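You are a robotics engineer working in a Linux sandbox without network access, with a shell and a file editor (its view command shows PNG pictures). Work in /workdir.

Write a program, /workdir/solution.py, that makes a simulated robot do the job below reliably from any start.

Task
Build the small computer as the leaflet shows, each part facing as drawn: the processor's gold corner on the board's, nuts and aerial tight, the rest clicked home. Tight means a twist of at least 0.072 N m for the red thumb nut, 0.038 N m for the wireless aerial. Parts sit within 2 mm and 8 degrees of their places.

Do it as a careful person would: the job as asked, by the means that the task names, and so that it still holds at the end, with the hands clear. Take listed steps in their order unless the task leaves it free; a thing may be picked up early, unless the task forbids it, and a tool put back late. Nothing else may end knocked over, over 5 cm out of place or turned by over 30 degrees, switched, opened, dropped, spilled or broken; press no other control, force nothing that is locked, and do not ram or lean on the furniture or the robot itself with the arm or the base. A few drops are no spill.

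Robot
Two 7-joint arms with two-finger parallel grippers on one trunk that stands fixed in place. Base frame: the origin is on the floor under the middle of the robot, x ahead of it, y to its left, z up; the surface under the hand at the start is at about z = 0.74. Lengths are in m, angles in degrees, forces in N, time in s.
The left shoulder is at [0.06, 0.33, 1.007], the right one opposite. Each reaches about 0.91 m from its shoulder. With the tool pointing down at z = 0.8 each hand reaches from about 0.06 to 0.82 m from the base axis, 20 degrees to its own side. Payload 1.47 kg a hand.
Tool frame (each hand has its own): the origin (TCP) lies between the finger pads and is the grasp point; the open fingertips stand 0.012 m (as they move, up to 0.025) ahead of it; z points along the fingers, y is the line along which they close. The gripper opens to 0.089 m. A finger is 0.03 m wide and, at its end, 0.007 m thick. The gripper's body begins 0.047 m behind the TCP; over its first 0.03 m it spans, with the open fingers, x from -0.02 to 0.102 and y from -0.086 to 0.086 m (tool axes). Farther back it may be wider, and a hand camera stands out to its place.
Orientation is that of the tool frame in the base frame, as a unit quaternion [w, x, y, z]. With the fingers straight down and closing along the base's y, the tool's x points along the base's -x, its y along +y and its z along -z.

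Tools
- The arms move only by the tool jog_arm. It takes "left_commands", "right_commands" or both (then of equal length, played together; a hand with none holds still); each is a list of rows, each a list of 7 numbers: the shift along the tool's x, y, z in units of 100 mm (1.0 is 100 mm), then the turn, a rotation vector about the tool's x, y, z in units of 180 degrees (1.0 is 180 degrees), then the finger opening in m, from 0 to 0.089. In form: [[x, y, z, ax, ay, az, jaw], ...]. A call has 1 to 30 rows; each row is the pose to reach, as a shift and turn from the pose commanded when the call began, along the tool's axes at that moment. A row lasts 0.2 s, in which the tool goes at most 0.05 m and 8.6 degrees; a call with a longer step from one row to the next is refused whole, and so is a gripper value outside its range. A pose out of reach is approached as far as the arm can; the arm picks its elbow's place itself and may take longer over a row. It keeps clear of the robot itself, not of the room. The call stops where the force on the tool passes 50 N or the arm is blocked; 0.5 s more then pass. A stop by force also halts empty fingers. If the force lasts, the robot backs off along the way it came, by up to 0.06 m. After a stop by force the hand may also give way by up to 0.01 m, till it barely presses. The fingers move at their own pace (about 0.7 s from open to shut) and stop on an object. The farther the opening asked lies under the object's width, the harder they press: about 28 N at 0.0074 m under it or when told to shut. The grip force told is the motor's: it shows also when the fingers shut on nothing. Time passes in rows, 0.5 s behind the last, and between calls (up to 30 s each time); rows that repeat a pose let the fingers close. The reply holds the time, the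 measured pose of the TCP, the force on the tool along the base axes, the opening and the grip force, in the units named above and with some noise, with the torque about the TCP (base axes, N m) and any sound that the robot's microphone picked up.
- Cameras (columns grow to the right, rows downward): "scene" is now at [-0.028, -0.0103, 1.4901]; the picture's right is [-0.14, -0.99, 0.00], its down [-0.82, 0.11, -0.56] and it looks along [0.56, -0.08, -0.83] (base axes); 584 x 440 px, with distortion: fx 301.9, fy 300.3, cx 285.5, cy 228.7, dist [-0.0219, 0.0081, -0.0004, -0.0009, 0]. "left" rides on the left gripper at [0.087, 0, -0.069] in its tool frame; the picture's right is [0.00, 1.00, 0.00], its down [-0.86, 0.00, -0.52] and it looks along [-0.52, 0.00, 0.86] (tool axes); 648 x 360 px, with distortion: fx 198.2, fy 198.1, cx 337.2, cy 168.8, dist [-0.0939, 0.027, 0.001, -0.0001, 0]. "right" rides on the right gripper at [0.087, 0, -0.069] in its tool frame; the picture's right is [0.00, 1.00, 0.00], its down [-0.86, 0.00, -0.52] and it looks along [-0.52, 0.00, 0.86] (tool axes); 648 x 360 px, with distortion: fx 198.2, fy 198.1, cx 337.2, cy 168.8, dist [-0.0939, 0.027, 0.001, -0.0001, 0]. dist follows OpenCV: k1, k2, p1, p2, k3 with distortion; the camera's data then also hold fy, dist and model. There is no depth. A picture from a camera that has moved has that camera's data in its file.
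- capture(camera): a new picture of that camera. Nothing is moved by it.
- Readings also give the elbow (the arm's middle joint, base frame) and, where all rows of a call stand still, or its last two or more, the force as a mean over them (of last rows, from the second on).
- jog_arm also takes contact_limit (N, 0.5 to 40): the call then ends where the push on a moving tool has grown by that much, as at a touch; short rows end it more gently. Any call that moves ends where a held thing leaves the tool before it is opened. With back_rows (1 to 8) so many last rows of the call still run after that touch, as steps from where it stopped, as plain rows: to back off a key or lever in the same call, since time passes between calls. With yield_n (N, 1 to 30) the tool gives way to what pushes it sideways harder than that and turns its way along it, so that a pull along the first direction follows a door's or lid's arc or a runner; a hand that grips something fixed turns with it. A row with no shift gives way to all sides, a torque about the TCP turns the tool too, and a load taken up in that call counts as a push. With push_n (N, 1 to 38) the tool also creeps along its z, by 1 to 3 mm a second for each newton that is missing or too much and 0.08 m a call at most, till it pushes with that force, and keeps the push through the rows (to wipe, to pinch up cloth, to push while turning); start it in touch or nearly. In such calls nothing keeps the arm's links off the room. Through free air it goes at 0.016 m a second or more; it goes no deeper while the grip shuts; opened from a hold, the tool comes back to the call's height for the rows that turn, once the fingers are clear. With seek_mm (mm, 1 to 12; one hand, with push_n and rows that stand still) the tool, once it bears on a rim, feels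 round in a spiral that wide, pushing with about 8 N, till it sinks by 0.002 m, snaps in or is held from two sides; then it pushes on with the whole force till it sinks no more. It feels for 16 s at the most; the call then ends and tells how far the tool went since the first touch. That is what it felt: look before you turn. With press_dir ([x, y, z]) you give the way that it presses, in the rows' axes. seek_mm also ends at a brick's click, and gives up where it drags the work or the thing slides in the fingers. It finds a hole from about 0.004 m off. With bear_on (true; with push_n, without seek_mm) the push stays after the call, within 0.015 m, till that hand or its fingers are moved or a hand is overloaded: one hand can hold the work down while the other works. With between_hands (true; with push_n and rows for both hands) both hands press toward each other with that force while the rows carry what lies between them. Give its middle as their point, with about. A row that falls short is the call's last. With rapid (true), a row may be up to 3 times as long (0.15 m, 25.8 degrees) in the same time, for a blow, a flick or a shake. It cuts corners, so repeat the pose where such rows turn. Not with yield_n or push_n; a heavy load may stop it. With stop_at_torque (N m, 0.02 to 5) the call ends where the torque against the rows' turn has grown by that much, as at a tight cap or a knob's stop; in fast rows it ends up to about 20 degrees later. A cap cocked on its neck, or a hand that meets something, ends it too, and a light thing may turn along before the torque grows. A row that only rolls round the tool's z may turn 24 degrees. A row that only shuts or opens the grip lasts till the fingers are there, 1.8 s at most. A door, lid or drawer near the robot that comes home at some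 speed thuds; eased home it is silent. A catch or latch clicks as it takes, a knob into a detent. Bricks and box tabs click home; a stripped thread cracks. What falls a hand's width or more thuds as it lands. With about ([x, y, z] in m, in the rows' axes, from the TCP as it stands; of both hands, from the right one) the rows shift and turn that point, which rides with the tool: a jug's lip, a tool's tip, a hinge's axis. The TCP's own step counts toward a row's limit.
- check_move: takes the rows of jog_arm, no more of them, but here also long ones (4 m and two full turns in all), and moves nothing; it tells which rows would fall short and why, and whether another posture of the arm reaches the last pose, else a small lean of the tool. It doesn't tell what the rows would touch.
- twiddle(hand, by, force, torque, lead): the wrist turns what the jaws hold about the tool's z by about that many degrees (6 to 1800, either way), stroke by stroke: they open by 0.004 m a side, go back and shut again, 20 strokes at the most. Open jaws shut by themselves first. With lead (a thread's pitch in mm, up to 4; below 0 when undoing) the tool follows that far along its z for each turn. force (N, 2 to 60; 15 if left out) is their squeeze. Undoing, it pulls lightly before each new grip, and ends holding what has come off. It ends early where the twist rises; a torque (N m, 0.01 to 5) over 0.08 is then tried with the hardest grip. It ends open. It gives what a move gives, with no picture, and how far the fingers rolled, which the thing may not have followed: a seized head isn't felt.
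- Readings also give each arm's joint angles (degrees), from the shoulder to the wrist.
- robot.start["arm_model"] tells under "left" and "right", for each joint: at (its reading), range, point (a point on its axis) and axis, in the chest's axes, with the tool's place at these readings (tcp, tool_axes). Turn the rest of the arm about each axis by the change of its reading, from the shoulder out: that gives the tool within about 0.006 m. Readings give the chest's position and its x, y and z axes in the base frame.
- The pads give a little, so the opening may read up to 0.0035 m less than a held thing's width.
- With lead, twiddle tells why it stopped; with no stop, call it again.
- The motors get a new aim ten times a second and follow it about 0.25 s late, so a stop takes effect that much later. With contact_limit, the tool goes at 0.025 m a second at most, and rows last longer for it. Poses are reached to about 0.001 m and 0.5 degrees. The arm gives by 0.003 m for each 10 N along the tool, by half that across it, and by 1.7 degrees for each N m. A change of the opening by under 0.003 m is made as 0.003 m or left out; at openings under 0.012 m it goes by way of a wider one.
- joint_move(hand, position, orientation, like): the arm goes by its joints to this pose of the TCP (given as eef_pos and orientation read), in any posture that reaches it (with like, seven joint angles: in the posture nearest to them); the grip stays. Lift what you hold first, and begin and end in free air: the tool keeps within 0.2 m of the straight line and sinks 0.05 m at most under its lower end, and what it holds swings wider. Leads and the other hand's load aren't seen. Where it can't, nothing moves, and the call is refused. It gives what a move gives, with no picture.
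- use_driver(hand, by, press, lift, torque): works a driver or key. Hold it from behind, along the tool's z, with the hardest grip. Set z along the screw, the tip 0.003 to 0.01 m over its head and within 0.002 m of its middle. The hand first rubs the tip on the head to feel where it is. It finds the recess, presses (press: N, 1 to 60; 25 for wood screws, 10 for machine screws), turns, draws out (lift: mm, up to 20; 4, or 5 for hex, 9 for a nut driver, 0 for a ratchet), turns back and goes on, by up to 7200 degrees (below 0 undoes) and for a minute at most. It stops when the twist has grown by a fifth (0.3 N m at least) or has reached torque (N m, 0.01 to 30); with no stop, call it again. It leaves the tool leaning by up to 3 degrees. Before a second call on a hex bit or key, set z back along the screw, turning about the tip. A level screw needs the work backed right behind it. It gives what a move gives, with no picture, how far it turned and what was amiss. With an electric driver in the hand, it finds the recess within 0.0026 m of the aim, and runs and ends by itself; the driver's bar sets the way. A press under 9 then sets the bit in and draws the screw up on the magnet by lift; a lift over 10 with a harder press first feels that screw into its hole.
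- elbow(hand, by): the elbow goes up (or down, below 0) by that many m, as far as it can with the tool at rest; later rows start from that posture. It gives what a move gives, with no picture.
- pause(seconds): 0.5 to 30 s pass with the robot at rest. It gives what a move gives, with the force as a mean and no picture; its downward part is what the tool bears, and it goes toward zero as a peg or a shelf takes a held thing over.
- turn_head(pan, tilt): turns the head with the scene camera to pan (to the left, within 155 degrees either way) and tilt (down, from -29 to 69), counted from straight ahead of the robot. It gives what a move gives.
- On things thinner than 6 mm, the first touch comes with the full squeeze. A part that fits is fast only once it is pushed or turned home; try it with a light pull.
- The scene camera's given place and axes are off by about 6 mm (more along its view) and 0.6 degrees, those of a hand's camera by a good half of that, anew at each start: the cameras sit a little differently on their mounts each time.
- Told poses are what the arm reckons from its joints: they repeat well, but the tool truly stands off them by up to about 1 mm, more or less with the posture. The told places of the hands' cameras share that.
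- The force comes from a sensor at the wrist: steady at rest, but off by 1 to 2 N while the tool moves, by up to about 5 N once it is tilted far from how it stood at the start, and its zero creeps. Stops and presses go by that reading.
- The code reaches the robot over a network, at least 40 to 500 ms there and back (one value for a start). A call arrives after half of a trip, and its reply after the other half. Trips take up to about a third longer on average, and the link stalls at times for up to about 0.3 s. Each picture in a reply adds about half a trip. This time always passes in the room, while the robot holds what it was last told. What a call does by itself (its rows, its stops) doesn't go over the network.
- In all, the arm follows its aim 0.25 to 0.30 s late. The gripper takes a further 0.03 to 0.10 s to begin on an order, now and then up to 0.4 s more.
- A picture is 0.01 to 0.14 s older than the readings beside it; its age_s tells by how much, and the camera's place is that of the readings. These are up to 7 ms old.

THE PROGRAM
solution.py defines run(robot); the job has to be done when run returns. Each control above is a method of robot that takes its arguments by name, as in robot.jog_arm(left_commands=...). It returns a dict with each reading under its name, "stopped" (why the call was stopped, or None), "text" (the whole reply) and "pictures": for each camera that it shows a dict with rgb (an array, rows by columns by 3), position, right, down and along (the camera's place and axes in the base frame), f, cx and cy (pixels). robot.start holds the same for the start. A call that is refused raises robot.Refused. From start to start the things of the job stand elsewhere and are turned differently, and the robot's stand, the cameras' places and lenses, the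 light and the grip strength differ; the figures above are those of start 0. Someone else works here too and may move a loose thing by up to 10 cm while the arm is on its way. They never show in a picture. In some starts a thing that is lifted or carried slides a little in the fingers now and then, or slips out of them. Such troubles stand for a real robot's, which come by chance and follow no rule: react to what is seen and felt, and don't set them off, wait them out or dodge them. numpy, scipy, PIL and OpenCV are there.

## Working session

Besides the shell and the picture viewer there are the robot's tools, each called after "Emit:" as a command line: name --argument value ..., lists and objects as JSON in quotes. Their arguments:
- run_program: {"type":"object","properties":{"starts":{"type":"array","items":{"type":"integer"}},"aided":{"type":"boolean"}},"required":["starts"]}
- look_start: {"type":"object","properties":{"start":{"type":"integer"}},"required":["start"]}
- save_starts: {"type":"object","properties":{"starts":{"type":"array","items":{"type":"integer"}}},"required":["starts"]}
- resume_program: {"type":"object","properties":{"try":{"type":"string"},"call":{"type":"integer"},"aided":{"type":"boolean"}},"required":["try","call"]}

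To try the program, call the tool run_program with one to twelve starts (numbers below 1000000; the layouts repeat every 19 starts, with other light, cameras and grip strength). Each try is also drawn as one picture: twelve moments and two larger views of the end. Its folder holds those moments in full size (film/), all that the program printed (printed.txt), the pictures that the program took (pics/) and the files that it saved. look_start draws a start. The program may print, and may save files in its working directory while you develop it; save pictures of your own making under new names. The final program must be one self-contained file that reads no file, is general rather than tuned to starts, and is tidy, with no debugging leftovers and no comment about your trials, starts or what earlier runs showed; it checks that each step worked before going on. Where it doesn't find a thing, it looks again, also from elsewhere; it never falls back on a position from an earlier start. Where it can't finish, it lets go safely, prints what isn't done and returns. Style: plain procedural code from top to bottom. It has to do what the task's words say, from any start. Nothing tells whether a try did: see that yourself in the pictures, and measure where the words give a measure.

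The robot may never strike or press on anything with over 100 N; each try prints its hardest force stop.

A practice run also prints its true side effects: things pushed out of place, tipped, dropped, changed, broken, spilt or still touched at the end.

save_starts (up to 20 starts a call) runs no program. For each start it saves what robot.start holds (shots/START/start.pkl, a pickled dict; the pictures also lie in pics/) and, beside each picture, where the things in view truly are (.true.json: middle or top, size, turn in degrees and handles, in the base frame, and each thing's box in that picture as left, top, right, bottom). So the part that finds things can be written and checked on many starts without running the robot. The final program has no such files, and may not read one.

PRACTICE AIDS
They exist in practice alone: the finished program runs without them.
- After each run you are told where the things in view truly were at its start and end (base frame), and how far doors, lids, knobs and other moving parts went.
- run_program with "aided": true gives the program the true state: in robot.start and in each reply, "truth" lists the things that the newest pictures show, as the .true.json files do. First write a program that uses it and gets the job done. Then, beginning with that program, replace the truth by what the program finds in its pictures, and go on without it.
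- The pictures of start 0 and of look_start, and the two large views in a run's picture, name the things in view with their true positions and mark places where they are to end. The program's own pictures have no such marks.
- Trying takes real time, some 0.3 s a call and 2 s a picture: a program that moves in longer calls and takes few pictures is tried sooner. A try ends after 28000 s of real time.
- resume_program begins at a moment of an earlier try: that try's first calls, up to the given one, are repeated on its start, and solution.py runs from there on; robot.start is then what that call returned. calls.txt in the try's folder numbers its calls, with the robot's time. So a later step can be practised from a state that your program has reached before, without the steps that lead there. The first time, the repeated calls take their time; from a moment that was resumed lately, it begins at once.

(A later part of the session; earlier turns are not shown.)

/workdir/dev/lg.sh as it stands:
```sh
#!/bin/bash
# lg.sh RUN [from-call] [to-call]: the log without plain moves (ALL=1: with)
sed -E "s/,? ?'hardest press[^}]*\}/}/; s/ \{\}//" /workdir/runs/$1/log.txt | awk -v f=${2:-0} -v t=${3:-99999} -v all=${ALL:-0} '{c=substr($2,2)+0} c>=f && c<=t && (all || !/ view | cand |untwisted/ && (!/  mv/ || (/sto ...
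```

Emit:
run_program --starts '[38,39,40,41,42,43,44,45,46,47]'

```text
start 38: the program ran to its end; ended at 169 s after 122 calls; force stops 0; side effects: none; picture: runs/030_start38/film.png
truly, at the start (base frame, m): open computer frame middle [0.423, -0.074, 0.757], turned -99.0 degrees; blue mainboard middle [0.532, 0.18, 0.781], turned -90.0 degrees; new processor middle [0.372, -0.255, 0.756], turned -90.0 degrees; black spacer middle [0.381, 0.104, 0.747], turned 161.0 degrees; black spacer middle [0.479, 0.293, 0.747], turned -15.0 degrees; black spacer middle [0.366, 0.357, 0.747], turned 0.0 degrees; red thumb nut middle [0.348, 0.253, 0.746], turned -136.0 degrees; red thumb nut middle [0.522, 0.294, 0.746], turned -5.0 degrees; red thumb nut middle [0.601, 0.029, 0.746], turned -34.0 degrees; red thumb nut middle [0.42, 0.339, 0.746], turned -136.0 degrees; short memory module middle [0.463, -0.285, 0.761], turned -90.0 degrees; short memory module middle [0.509, -0.285, 0.761], turned -90.0 degrees; finned heat sink middle [0.391, -0.359, 0.757], turned -157.0 degrees; small cooling fan middle [0.373, -0.505, 0.747], turned -104.0 degrees; yellow power module middle [0.575, -0.265, 0.764], turned -90.0 degrees; red graphics card middle [0.655, -0.145, 0.747], turned 87.0 degrees
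truly, at the end (base frame, m): open computer frame middle [0.423, -0.074, 0.757], turned -99.0 degrees; blue mainboard middle [0.532, 0.18, 0.781], turned -90.0 degrees; new processor middle [0.372, -0.255, 0.756], turned -90.0 degrees; black spacer middle [0.381, 0.104, 0.747], turned 161.0 degrees; black spacer middle [0.689, 0.048, 0.747], turned 163.0 degrees; black spacer middle [0.479, 0.293, 0.747], turned -15.0 degrees; black spacer middle [0.366, 0.357, 0.747], turned 0.0 degrees; red thumb nut middle [0.348, 0.253, 0.746], turned -136.0 degrees; red thumb nut middle [0.522, 0.294, 0.746], turned -5.0 degrees; red thumb nut middle [0.601, 0.029, 0.746], turned -34.0 degrees; red thumb nut middle [0.42, 0.339, 0.746], turned -136.0 degrees; short memory module middle [0.463, -0.285, 0.761], turned -90.0 degrees; short memory module middle [0.509, -0.285, 0.761], turned -90.0 degrees; finned heat sink middle [0.391, -0.359, 0.757], turned -157.0 degrees; small cooling fan middle [0.373, -0.505, 0.747], turned -104.0 degrees; yellow power module middle [0.575, -0.265, 0.764], turned -90.0 degrees
Not done: spacer, spacer, spacer, spacer, board, nut, nut, nut, nut, processor, heat sink, fan, memory, memory, graphics card, power module, aerial, drive

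start 39: the program ran to its end; ended at 1815 s after 654 calls; force stops 0; side effects: none; picture: runs/030_start39/film.png
truly, at the start (base frame, m): open computer frame middle [0.422, 0.055, 0.757], turned -8.0 degrees; blue mainboard middle [0.432, 0.33, 0.781], turned -90.0 degrees; new processor middle [0.272, -0.105, 0.756], turned -90.0 degrees; black spacer middle [0.482, 0.201, 0.747], turned 69.0 degrees; black spacer middle [0.266, 0.198, 0.747], turned 71.0 degrees; black spacer middle [0.31, 0.472, 0.747], turned -108.0 degrees; black spacer middle [0.309, 0.237, 0.747], turned -13.0 degrees; red thumb nut middle [0.229, 0.134, 0.746], turned -45.0 degrees; red thumb nut middle [0.202, 0.013, 0.746], turned -127.0 degrees; red thumb nut middle [0.243, 0.326, 0.746], turned -36.0 degrees; red thumb nut middle [0.211, 0.4, 0.746], turned 8.0 degrees; short memory module middle [0.363, -0.135, 0.761], turned -90.0 degrees; short memory module middle [0.409, -0.135, 0.761], turned -90.0 degrees; finned heat sink middle [0.45, -0.404, 0.757], turned 113.0 degrees; small cooling fan middle [0.28, -0.387, 0.747], turned -3.0 degrees; yellow power module middle [0.475, -0.115, 0.764], turned -90.0 degrees
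truly, at the end (base frame, m): open computer frame middle [0.421, 0.055, 0.757], turned -8.0 degrees; blue mainboard middle [0.402, 0.058, 0.782], turned -8.0 degrees; black spacer middle [0.467, -0.029, 0.759], turned 42.0 degrees; black spacer middle [0.315, -0.008, 0.759], turned -16.0 degrees; black spacer middle [0.335, 0.145, 0.759], turned -36.0 degrees; black spacer middle [0.488, 0.123, 0.759], turned 13.0 degrees; red thumb nut middle [0.467, -0.029, 0.774], turned 34.0 degrees; red thumb nut middle [0.315, -0.008, 0.774], turned -41.0 degrees; red thumb nut middle [0.335, 0.144, 0.774], turned 21.0 degrees; red thumb nut middle [0.488, 0.124, 0.774], turned 42.0 degrees; short memory module middle [0.396, 0.018, 0.785], turned -8.0 degrees; short memory module middle [0.393, -0.006, 0.785], turned -8.0 degrees; finned heat sink middle [0.404, 0.072, 0.794], turned 172.0 degrees; small cooling fan middle [0.404, 0.072, 0.814], turned -8.0 degrees; yellow power module middle [0.465, 0.049, 0.79], turned -8.0 degrees; red graphics card middle [0.344, 0.069, 0.805], turned -8.0 degrees
The computer is built.

start 40: the program ran to its end; ended at 1703 s after 638 calls; force stops 0; side effects: none; picture: runs/030_start40/film.png
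truly, at the start (base frame, m): open computer frame middle [0.454, -0.025, 0.757], turned -95.0 degrees; blue mainboard middle [0.532, 0.23, 0.781], turned -90.0 degrees; new processor middle [0.372, -0.205, 0.756], turned -90.0 degrees; black spacer middle [0.592, -0.117, 0.747], turned 119.0 degrees; black spacer middle [0.416, 0.424, 0.747], turned -86.0 degrees; black spacer middle [0.382, 0.254, 0.747], turned -164.0 degrees; black spacer middle [0.408, 0.299, 0.747], turned 125.0 degrees; red thumb nut middle [0.526, 0.41, 0.746], turned 167.0 degrees; red thumb nut middle [0.337, 0.382, 0.746], turned -95.0 degrees; red thumb nut middle [0.413, 0.153, 0.746], turned 153.0 degrees; red thumb nut middle [0.376, 0.143, 0.746], turned -146.0 degrees; short memory module middle [0.463, -0.235, 0.761], turned -90.0 degrees; short memory module middle [0.509, -0.235, 0.761], turned -90.0 degrees; finned heat sink middle [0.377, -0.388, 0.757], turned 12.0 degrees; small cooling fan middle [0.476, -0.536, 0.747], turned -90.0 degrees; yellow power module middle [0.575, -0.215, 0.764], turned -90.0 degrees
truly, at the end (base frame, m): open computer frame middle [0.447, -0.025, 0.757], turned -95.0 degrees; blue mainboard middle [0.448, -0.005, 0.782], turned -94.0 degrees; black spacer middle [0.379, 0.078, 0.759], turned -1.0 degrees; black spacer middle [0.532, 0.066, 0.759], turned -139.0 degrees; black spacer middle [0.52, -0.088, 0.759], turned 90.0 degrees; red thumb nut middle [0.519, -0.088, 0.774], turned -158.0 degrees; red thumb nut middle [0.532, 0.066, 0.774], turned -65.0 degrees; red thumb nut middle [0.378, 0.078, 0.774], turned -152.0 degrees; red thumb nut middle [0.366, -0.075, 0.774], turned -64.0 degrees; short memory module middle [0.408, -0.002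, 0.785], turned -94.0 degrees; short memory module middle [0.385, 0.0, 0.785], turned -94.0 degrees; finned heat sink middle [0.462, -0.006, 0.794], turned 86.0 degrees; small cooling fan middle [0.462, -0.006, 0.814], turned -95.0 degrees; yellow power module middle [0.443, -0.069, 0.79], turned -94.0 degrees; red graphics card middle [0.457, 0.054, 0.805], turned -94.0 degrees; slim system drive middle [0.399, -0.123, 0.805], turned -94.0 degrees
The computer is built.

start 41: the program ran to its end; ended at 1941 s after 755 calls; force stops 0; side effects: none; picture: runs/030_start41/film.png
truly, at the start (base frame, m): open computer frame middle [0.397, -0.014, 0.757], turned -90.0 degrees; blue mainboard middle [0.432, 0.23, 0.781], turned -90.0 degrees; new processor middle [0.272, -0.205, 0.756], turned -90.0 degrees; black spacer middle [0.561, 0.177, 0.747], turned -7.0 degrees; black spacer middle [0.55, 0.265, 0.747], turned -28.0 degrees; black spacer middle [0.212, 0.322, 0.747], turned -24.0 degrees; black spacer middle [0.359, 0.326, 0.747], turned 170.0 degrees; red thumb nut middle [0.228, 0.139, 0.746], turned 35.0 degrees; red thumb nut middle [0.536, 0.09, 0.746], turned 162.0 degrees; red thumb nut middle [0.255, -0.001, 0.746], turned 160.0 degrees; red thumb nut middle [0.197, 0.095, 0.746], turned -98.0 degrees; short memory module middle [0.363, -0.235, 0.761], turned -90.0 degrees; short memory module middle [0.409, -0.235, 0.761], turned -90.0 degrees; finned heat sink middle [0.26, -0.366, 0.757], turned -69.0 degrees; small cooling fan middle [0.344, -0.505, 0.747], turned 76.0 degrees; yellow power module middle [0.475, -0.215, 0.764], turned -90.0 degrees
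truly, at the end (base frame, m): open computer frame middle [0.395, -0.014, 0.757], turned -90.0 degrees; blue mainboard middle [0.395, 0.006, 0.782], turned -90.0 degrees; black spacer middle [0.472, -0.07, 0.759], turned -37.0 degrees; black spacer middle [0.318, 0.083, 0.759], turned 64.0 degrees; black spacer middle [0.471, 0.083, 0.759], turned -163.0 degrees; red thumb nut middle [0.319, -0.071, 0.774], turned 114.0 degrees; red thumb nut middle [0.318, 0.083, 0.774], turned -119.0 degrees; red thumb nut middle [0.473, -0.07, 0.774], turned -120.0 degrees; red thumb nut middle [0.472, 0.084, 0.774], turned 17.0 degrees; short memory module middle [0.355, 0.005, 0.785], turned -90.0 degrees; short memory module middle [0.331, 0.005, 0.785], turned -90.0 degrees; finned heat sink middle [0.409, 0.006, 0.794], turned -89.0 degrees; small cooling fan middle [0.409, 0.006, 0.814], turned -89.0 degrees; yellow power module middle [0.395, -0.059, 0.79], turned -89.0 degrees; red graphics card middle [0.398, 0.065, 0.805], turned -90.0 degrees; slim system drive middle [0.356, -0.116, 0.805], turned -90.0 degrees
The computer is built.

start 42: the program ran to its end; ended at 1779 s after 600 calls; force stops 0; side effects: none; picture: runs/030_start42/film.png
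truly, at the start (base frame, m): open computer frame middle [0.452, 0.004, 0.757], turned -6.0 degrees; blue mainboard middle [0.532, 0.28, 0.781], turned -90.0 degrees; new processor middle [0.372, -0.155, 0.756], turned -90.0 degrees; black spacer middle [0.476, 0.393, 0.747], turned -25.0 degrees; black spacer middle [0.362, 0.483, 0.747], turned 170.0 degrees; black spacer middle [0.643, 0.228, 0.747], turned 40.0 degrees; black spacer middle [0.428, 0.419, 0.747], turned -136.0 degrees; red thumb nut middle [0.343, 0.151, 0.746], turned 23.0 degrees; red thumb nut middle [0.591, 0.15, 0.746], turned 10.0 degrees; red thumb nut middle [0.38, 0.167, 0.746], turned -81.0 degrees; red thumb nut middle [0.396, 0.263, 0.746], turned -70.0 degrees; short memory module middle [0.463, -0.185, 0.761], turned -90.0 degrees; short memory module middle [0.509, -0.185, 0.761], turned -90.0 degrees; finned heat sink middle [0.498, -0.457, 0.757], turned -156.0 degrees; small cooling fan middle [0.384, -0.429, 0.747], turned -83.0 degrees; yellow power module middle [0.575, -0.165, 0.764], turned -90.0 degrees
truly, at the end (base frame, m): open computer frame middle [0.451, 0.003, 0.757], turned -6.0 degrees; blue mainboard middle [0.432, 0.006, 0.782], turned -6.0 degrees; black spacer middle [0.346, -0.063, 0.759], turned 132.0 degrees; black spacer middle [0.363, 0.09, 0.759], turned -119.0 degrees; black spacer middle [0.517, 0.073, 0.759], turned -86.0 degrees; black spacer middle [0.499, -0.08, 0.759], turned 155.0 degrees; red thumb nut middle [0.516, 0.073, 0.774], turned 124.0 degrees; red thumb nut middle [0.363, 0.09, 0.774], turned 68.0 degrees; red thumb nut middle [0.499, -0.08, 0.774], turned -54.0 degrees; red thumb nut middle [0.346, -0.063, 0.774], turned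 -48.0 degrees; short memory module middle [0.427, -0.034, 0.785], turned -6.0 degrees; short memory module middle [0.425, -0.058, 0.785], turned -6.0 degrees; finned heat sink middle [0.433, 0.02, 0.794], turned -6.0 degrees; small cooling fan middle [0.433, 0.02, 0.814], turned -6.0 degrees; yellow power module middle [0.495, -0.001, 0.79], turned -6.0 degrees; red graphics card middle [0.374, 0.016, 0.805], turned -6.0 degrees
The computer is built.

start 43: the program ran to its end; ended at 1855 s after 678 calls; force stops 0; side effects: none; picture: runs/030_start43/film.png
truly, at the start (base frame, m): open computer frame middle [0.375, 0.066, 0.757], turned -180.0 degrees; blue mainboard middle [0.482, 0.28, 0.781], turned -90.0 degrees; new processor middle [0.322, -0.155, 0.756], turned -90.0 degrees; black spacer middle [0.334, 0.305, 0.747], turned 115.0 degrees; black spacer middle [0.332, 0.251, 0.747], turned 82.0 degrees; black spacer middle [0.544, 0.051, 0.747], turned -32.0 degrees; black spacer middle [0.285, 0.264, 0.747], turned 67.0 degrees; red thumb nut middle [0.307, 0.361, 0.746], turned -73.0 degrees; red thumb nut middle [0.374, 0.288, 0.746], turned 57.0 degrees; red thumb nut middle [0.417, 0.408, 0.746], turned -106.0 degrees; red thumb nut middle [0.483, 0.393, 0.746], turned 99.0 degrees; short memory module middle [0.413, -0.185, 0.761], turned -90.0 degrees; short memory module middle [0.459, -0.185, 0.761], turned -90.0 degrees; finned heat sink middle [0.326, -0.402, 0.757], turned -141.0 degrees; small cooling fan middle [0.344, -0.264, 0.747], turned -84.0 degrees; yellow power module middle [0.525, -0.165, 0.764], turned -90.0 degrees
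truly, at the end (base frame, m): open computer frame middle [0.373, 0.067, 0.757], turned -180.0 degrees; blue mainboard middle [0.393, 0.068, 0.782], turned -179.0 degrees; black spacer middle [0.317, -0.01, 0.759], turned 34.0 degrees; black spacer middle [0.471, -0.009, 0.759], turned 63.0 degrees; black spacer middle [0.316, 0.144, 0.759], turned 88.0 degrees; black spacer middle [0.469, 0.146, 0.759], turned 87.0 degrees; red thumb nut middle [0.315, 0.144, 0.774], turned -22.0 degrees; red thumb nut middle [0.317, -0.01, 0.774], turned 90.0 degrees; red thumb nut middle [0.469, 0.145, 0.774], turned -66.0 degrees; red thumb nut middle [0.471, -0.009, 0.774], turned 155.0 degrees; short memory module middle [0.393, 0.108, 0.785], turned -179.0 degrees; short memory module middle [0.393, 0.132, 0.785], turned -180.0 degrees; finned heat sink middle [0.393, 0.054, 0.794], turned 1.0 degrees; small cooling fan middle [0.393, 0.054, 0.814], turned -179.0 degrees; yellow power module middle [0.329, 0.067, 0.789], turned -179.0 degrees; red graphics card middle [0.452, 0.065, 0.805], turned -179.0 degrees
The computer is built.

start 44: the program ran to its end; ended at 2583 s after 898 calls; force stops 0; side effects: none; picture: runs/030_start44/film.png
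truly, at the start (base frame, m): open computer frame middle [0.438, 0.14, 0.757], turned -84.0 degrees; blue mainboard middle [0.482, 0.38, 0.781], turned -90.0 degrees; new processor middle [0.322, -0.055, 0.756], turned -90.0 degrees; black spacer middle [0.357, 0.313, 0.747], turned -129.0 degrees; black spacer middle [0.294, 0.196, 0.747], turned 42.0 degrees; black spacer middle [0.6, 0.331, 0.747], turned 2.0 degrees; black spacer middle [0.259, 0.285, 0.747], turned -65.0 degrees; red thumb nut middle [0.6, 0.193, 0.746], turned -35.0 degrees; red thumb nut middle [0.642, 0.408, 0.746], turned 19.0 degrees; red thumb nut middle [0.289, 0.481, 0.746], turned -79.0 degrees; red thumb nut middle [0.299, 0.358, 0.746], turned -33.0 degrees; short memory module middle [0.413, -0.085, 0.761], turned -90.0 degrees; short memory module middle [0.459, -0.085, 0.761], turned -90.0 degrees; finned heat sink middle [0.292, -0.353, 0.757], turned 87.0 degrees; small cooling fan middle [0.382, -0.317, 0.747], turned 14.0 degrees; yellow power module middle [0.525, -0.065, 0.764], turned -90.0 degrees
truly, at the end (base frame, m): open computer frame middle [0.437, 0.142, 0.757], turned -84.0 degrees; blue mainboard middle [0.435, 0.161, 0.782], turned -84.0 degrees; red thumb nut middle [0.367, 0.077, 0.774], turned 80.0 degrees; red thumb nut middle [0.351, 0.23, 0.774], turned -11.0 degrees; red thumb nut middle [0.52, 0.093, 0.774], turned -83.0 degrees; short memory module middle [0.395, 0.157, 0.785], turned -84.0 degrees; short memory module middle [0.372, 0.155, 0.785], turned -84.0 degrees; finned heat sink middle [0.449, 0.163, 0.794], turned 96.0 degrees; small cooling fan middle [0.449, 0.163, 0.814], turned -84.0 degrees; yellow power module middle [0.442,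 0.097, 0.79], turned -84.0 degrees; red graphics card middle [0.433, 0.22, 0.805], turned -84.0 degrees; slim system drive middle [0.408, 0.036, 0.805], turned -84.0 degrees; wireless aerial middle [0.518, 0.046, 0.816], turned 17.0 degrees
The computer is built.

start 45: the program ran to its end; ended at 196 s after 124 calls; force stops 0; side effects: none; picture: runs/030_start45/film.png
truly, at the start (base frame, m): open computer frame middle [0.504, 0.021, 0.757], turned 95.0 degrees; blue mainboard middle [0.482, 0.28, 0.781], turned -90.0 degrees; new processor middle [0.322, -0.155, 0.756], turned -90.0 degrees; black spacer middle [0.341, -0.088, 0.747], turned 39.0 degrees; black spacer middle [0.286, 0.214, 0.747], turned -92.0 degrees; black spacer middle [0.412, 0.408, 0.747], turned 11.0 degrees; black spacer middle [0.283, 0.252, 0.747], turned -31.0 degrees; red thumb nut middle [0.333, 0.001, 0.746], turned 125.0 degrees; red thumb nut middle [0.332, 0.223, 0.746], turned 173.0 degrees; red thumb nut middle [0.291, 0.356, 0.746], turned -63.0 degrees; red thumb nut middle [0.306, 0.151, 0.746], turned 96.0 degrees; short memory module middle [0.413, -0.185, 0.761], turned -90.0 degrees; short memory module middle [0.459, -0.185, 0.761], turned -90.0 degrees; finned heat sink middle [0.363, -0.338, 0.758], turned -1.0 degrees; small cooling fan middle [0.476, -0.466, 0.747], turned 98.0 degrees; yellow power module middle [0.525, -0.165, 0.764], turned -90.0 degrees
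truly, at the end (base frame, m): open computer frame middle [0.504, 0.021, 0.757], turned 95.0 degrees; blue mainboard middle [0.482, 0.28, 0.781], turned -90.0 degrees; new processor middle [0.322, -0.155, 0.756], turned -90.0 degrees; black spacer middle [0.341, -0.088, 0.747], turned 39.0 degrees; black spacer middle [0.286, 0.214, 0.747], turned -92.0 degrees; black spacer middle [0.412, 0.408, 0.747], turned 11.0 degrees; black spacer middle [0.283, 0.252, 0.747], turned -31.0 degrees; red thumb nut middle [0.333, 0.001, 0.746], turned 125.0 degrees; red thumb nut middle [0.332, 0.223, 0.746], turned 173.0 degrees; red thumb nut middle [0.291, 0.356, 0.746], turned -63.0 degrees; red thumb nut middle [0.306, 0.151, 0.746], turned 96.0 degrees; short memory module middle [0.413, -0.185, 0.761], turned -90.0 degrees; short memory module middle [0.459, -0.185, 0.761], turned -90.0 degrees; finned heat sink middle [0.363, -0.338, 0.758], turned -1.0 degrees; small cooling fan middle [0.476, -0.466, 0.747], turned 98.0 degrees; yellow power module middle [0.525, -0.165, 0.764], turned -90.0 degrees
Not done: spacer, spacer, spacer, spacer, board, nut, nut, nut, nut, processor, heat sink, fan, memory, memory, graphics card, power module, aerial, drive

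start 46: the program ran to its end; ended at 2140 s after 806 calls; force stops 0; side effects: none; picture: runs/030_start46/film.png
truly, at the start (base frame, m): open computer frame middle [0.382, 0.125, 0.757], turned -90.0 degrees; blue mainboard middle [0.432, 0.38, 0.781], turned -90.0 degrees; new processor middle [0.272, -0.055, 0.756], turned -90.0 degrees; black spacer middle [0.514, 0.2, 0.747], turned -100.0 degrees; black spacer middle [0.241, 0.171, 0.747], turned 150.0 degrees; black spacer middle [0.255, 0.059, 0.747], turned 66.0 degrees; black spacer middle [0.222, 0.219, 0.747], turned 11.0 degrees; red thumb nut middle [0.562, 0.15, 0.746], turned -8.0 degrees; red thumb nut middle [0.309, 0.301, 0.746], turned -88.0 degrees; red thumb nut middle [0.228, 0.116, 0.746], turned 168.0 degrees; red thumb nut middle [0.301, 0.506, 0.746], turned -95.0 degrees; short memory module middle [0.363, -0.085, 0.761], turned -90.0 degrees; short memory module middle [0.409, -0.085, 0.761], turned -90.0 degrees; finned heat sink middle [0.588, -0.167, 0.757], turned 147.0 degrees; small cooling fan middle [0.477, -0.331, 0.747], turned 103.0 degrees; yellow power module middle [0.475, -0.065, 0.764], turned -90.0 degrees
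truly, at the end (base frame, m): open computer frame middle [0.379, 0.126, 0.757], turned -90.0 degrees; blue mainboard middle [0.38, 0.146, 0.782], turned -90.0 degrees; black spacer middle [0.456, 0.069, 0.759], turned 36.0 degrees; red thumb nut middle [0.302, 0.223, 0.774], turned 75.0 degrees; red thumb nut middle [0.302, 0.069, 0.774], turned -25.0 degrees; red thumb nut middle [0.456, 0.069, 0.774], turned -104.0 degrees; short memory module middle [0.34, 0.146, 0.785], turned -90.0 degrees; short memory module middle [0.316, 0.146, 0.785], turned -90.0 degrees; finned heat sink middle [0.394, 0.146, 0.794], turned -90.0 degrees; small cooling fan middle [0.394, 0.146, 0.814], turned -90.0 degrees; yellow power module middle [0.379, 0.082, 0.789], turned -90.0 degrees; red graphics card middle [0.383, 0.205, 0.805], turned -90.0 degrees; slim system drive middle [0.339, 0.024, 0.805], turned -90.0 degrees; wireless aerial middle [0.449, 0.022, 0.816], turned 11.0 degrees
The computer is built.

start 47: the program ran to its end; ended at 1754 s after 578 calls; force stops 0; side effects: none; picture: runs/030_start47/film.png
truly, at the start (base frame, m): open computer frame middle [0.382, -0.025, 0.757], turned -90.0 degrees; blue mainboard middle [0.432, 0.23, 0.781], turned -90.0 degrees; new processor middle [0.272, -0.205, 0.756], turned -90.0 degrees; black spacer middle [0.392, 0.364, 0.747], turned -93.0 degrees; black spacer middle [0.306, 0.15, 0.747], turned 46.0 degrees; black spacer middle [0.302, 0.336, 0.747], turned 25.0 degrees; black spacer middle [0.256, 0.228, 0.747], turned 165.0 degrees; red thumb nut middle [0.422, 0.125, 0.746], turned -96.0 degrees; red thumb nut middle [0.518, 0.147, 0.746], turned 58.0 degrees; red thumb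 nut middle [0.3, 0.286, 0.746], turned 30.0 degrees; short memory module middle [0.363, -0.235, 0.761], turned -90.0 degrees; short memory module middle [0.409, -0.235, 0.761], turned -90.0 degrees; finned heat sink middle [0.233, -0.358, 0.757], turned 147.0 degrees; small cooling fan middle [0.427, -0.501, 0.747], turned -60.0 degrees; yellow power module middle [0.475, -0.215, 0.764], turned -90.0 degrees; red graphics card middle [0.552, -0.358, 0.749], turned 0.0 degrees
truly, at the end (base frame, m): open computer frame middle [0.38, -0.024, 0.757], turned -91.0 degrees; blue mainboard middle [0.381, -0.004, 0.782], turned -91.0 degrees; black spacer middle [0.458, 0.071, 0.759], turned 94.0 degrees; black spacer middle [0.305, 0.074, 0.759], turned 113.0 degrees; black spacer middle [0.456, -0.082, 0.759], turned 155.0 degrees; red thumb nut middle [0.302, -0.08, 0.774], turned 21.0 degrees; red thumb nut middle [0.459, 0.072, 0.774], turned 151.0 degrees; red thumb nut middle [0.456, -0.082, 0.774], turned -48.0 degrees; red thumb nut middle [0.305, 0.074, 0.774], turned 92.0 degrees; short memory module middle [0.341, -0.004, 0.785], turned -91.0 degrees; short memory module middle [0.317, -0.004, 0.785], turned -91.0 degrees; finned heat sink middle [0.395, -0.005, 0.794], turned -91.0 degrees; small cooling fan middle [0.395, -0.005, 0.814], turned -91.0 degrees; yellow power module middle [0.38, -0.069, 0.79], turned -91.0 degrees; red graphics card middle [0.385, 0.055, 0.805], turned -91.0 degrees; slim system drive middle [0.339, -0.125, 0.805], turned -91.0 degrees
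The computer is built.
```

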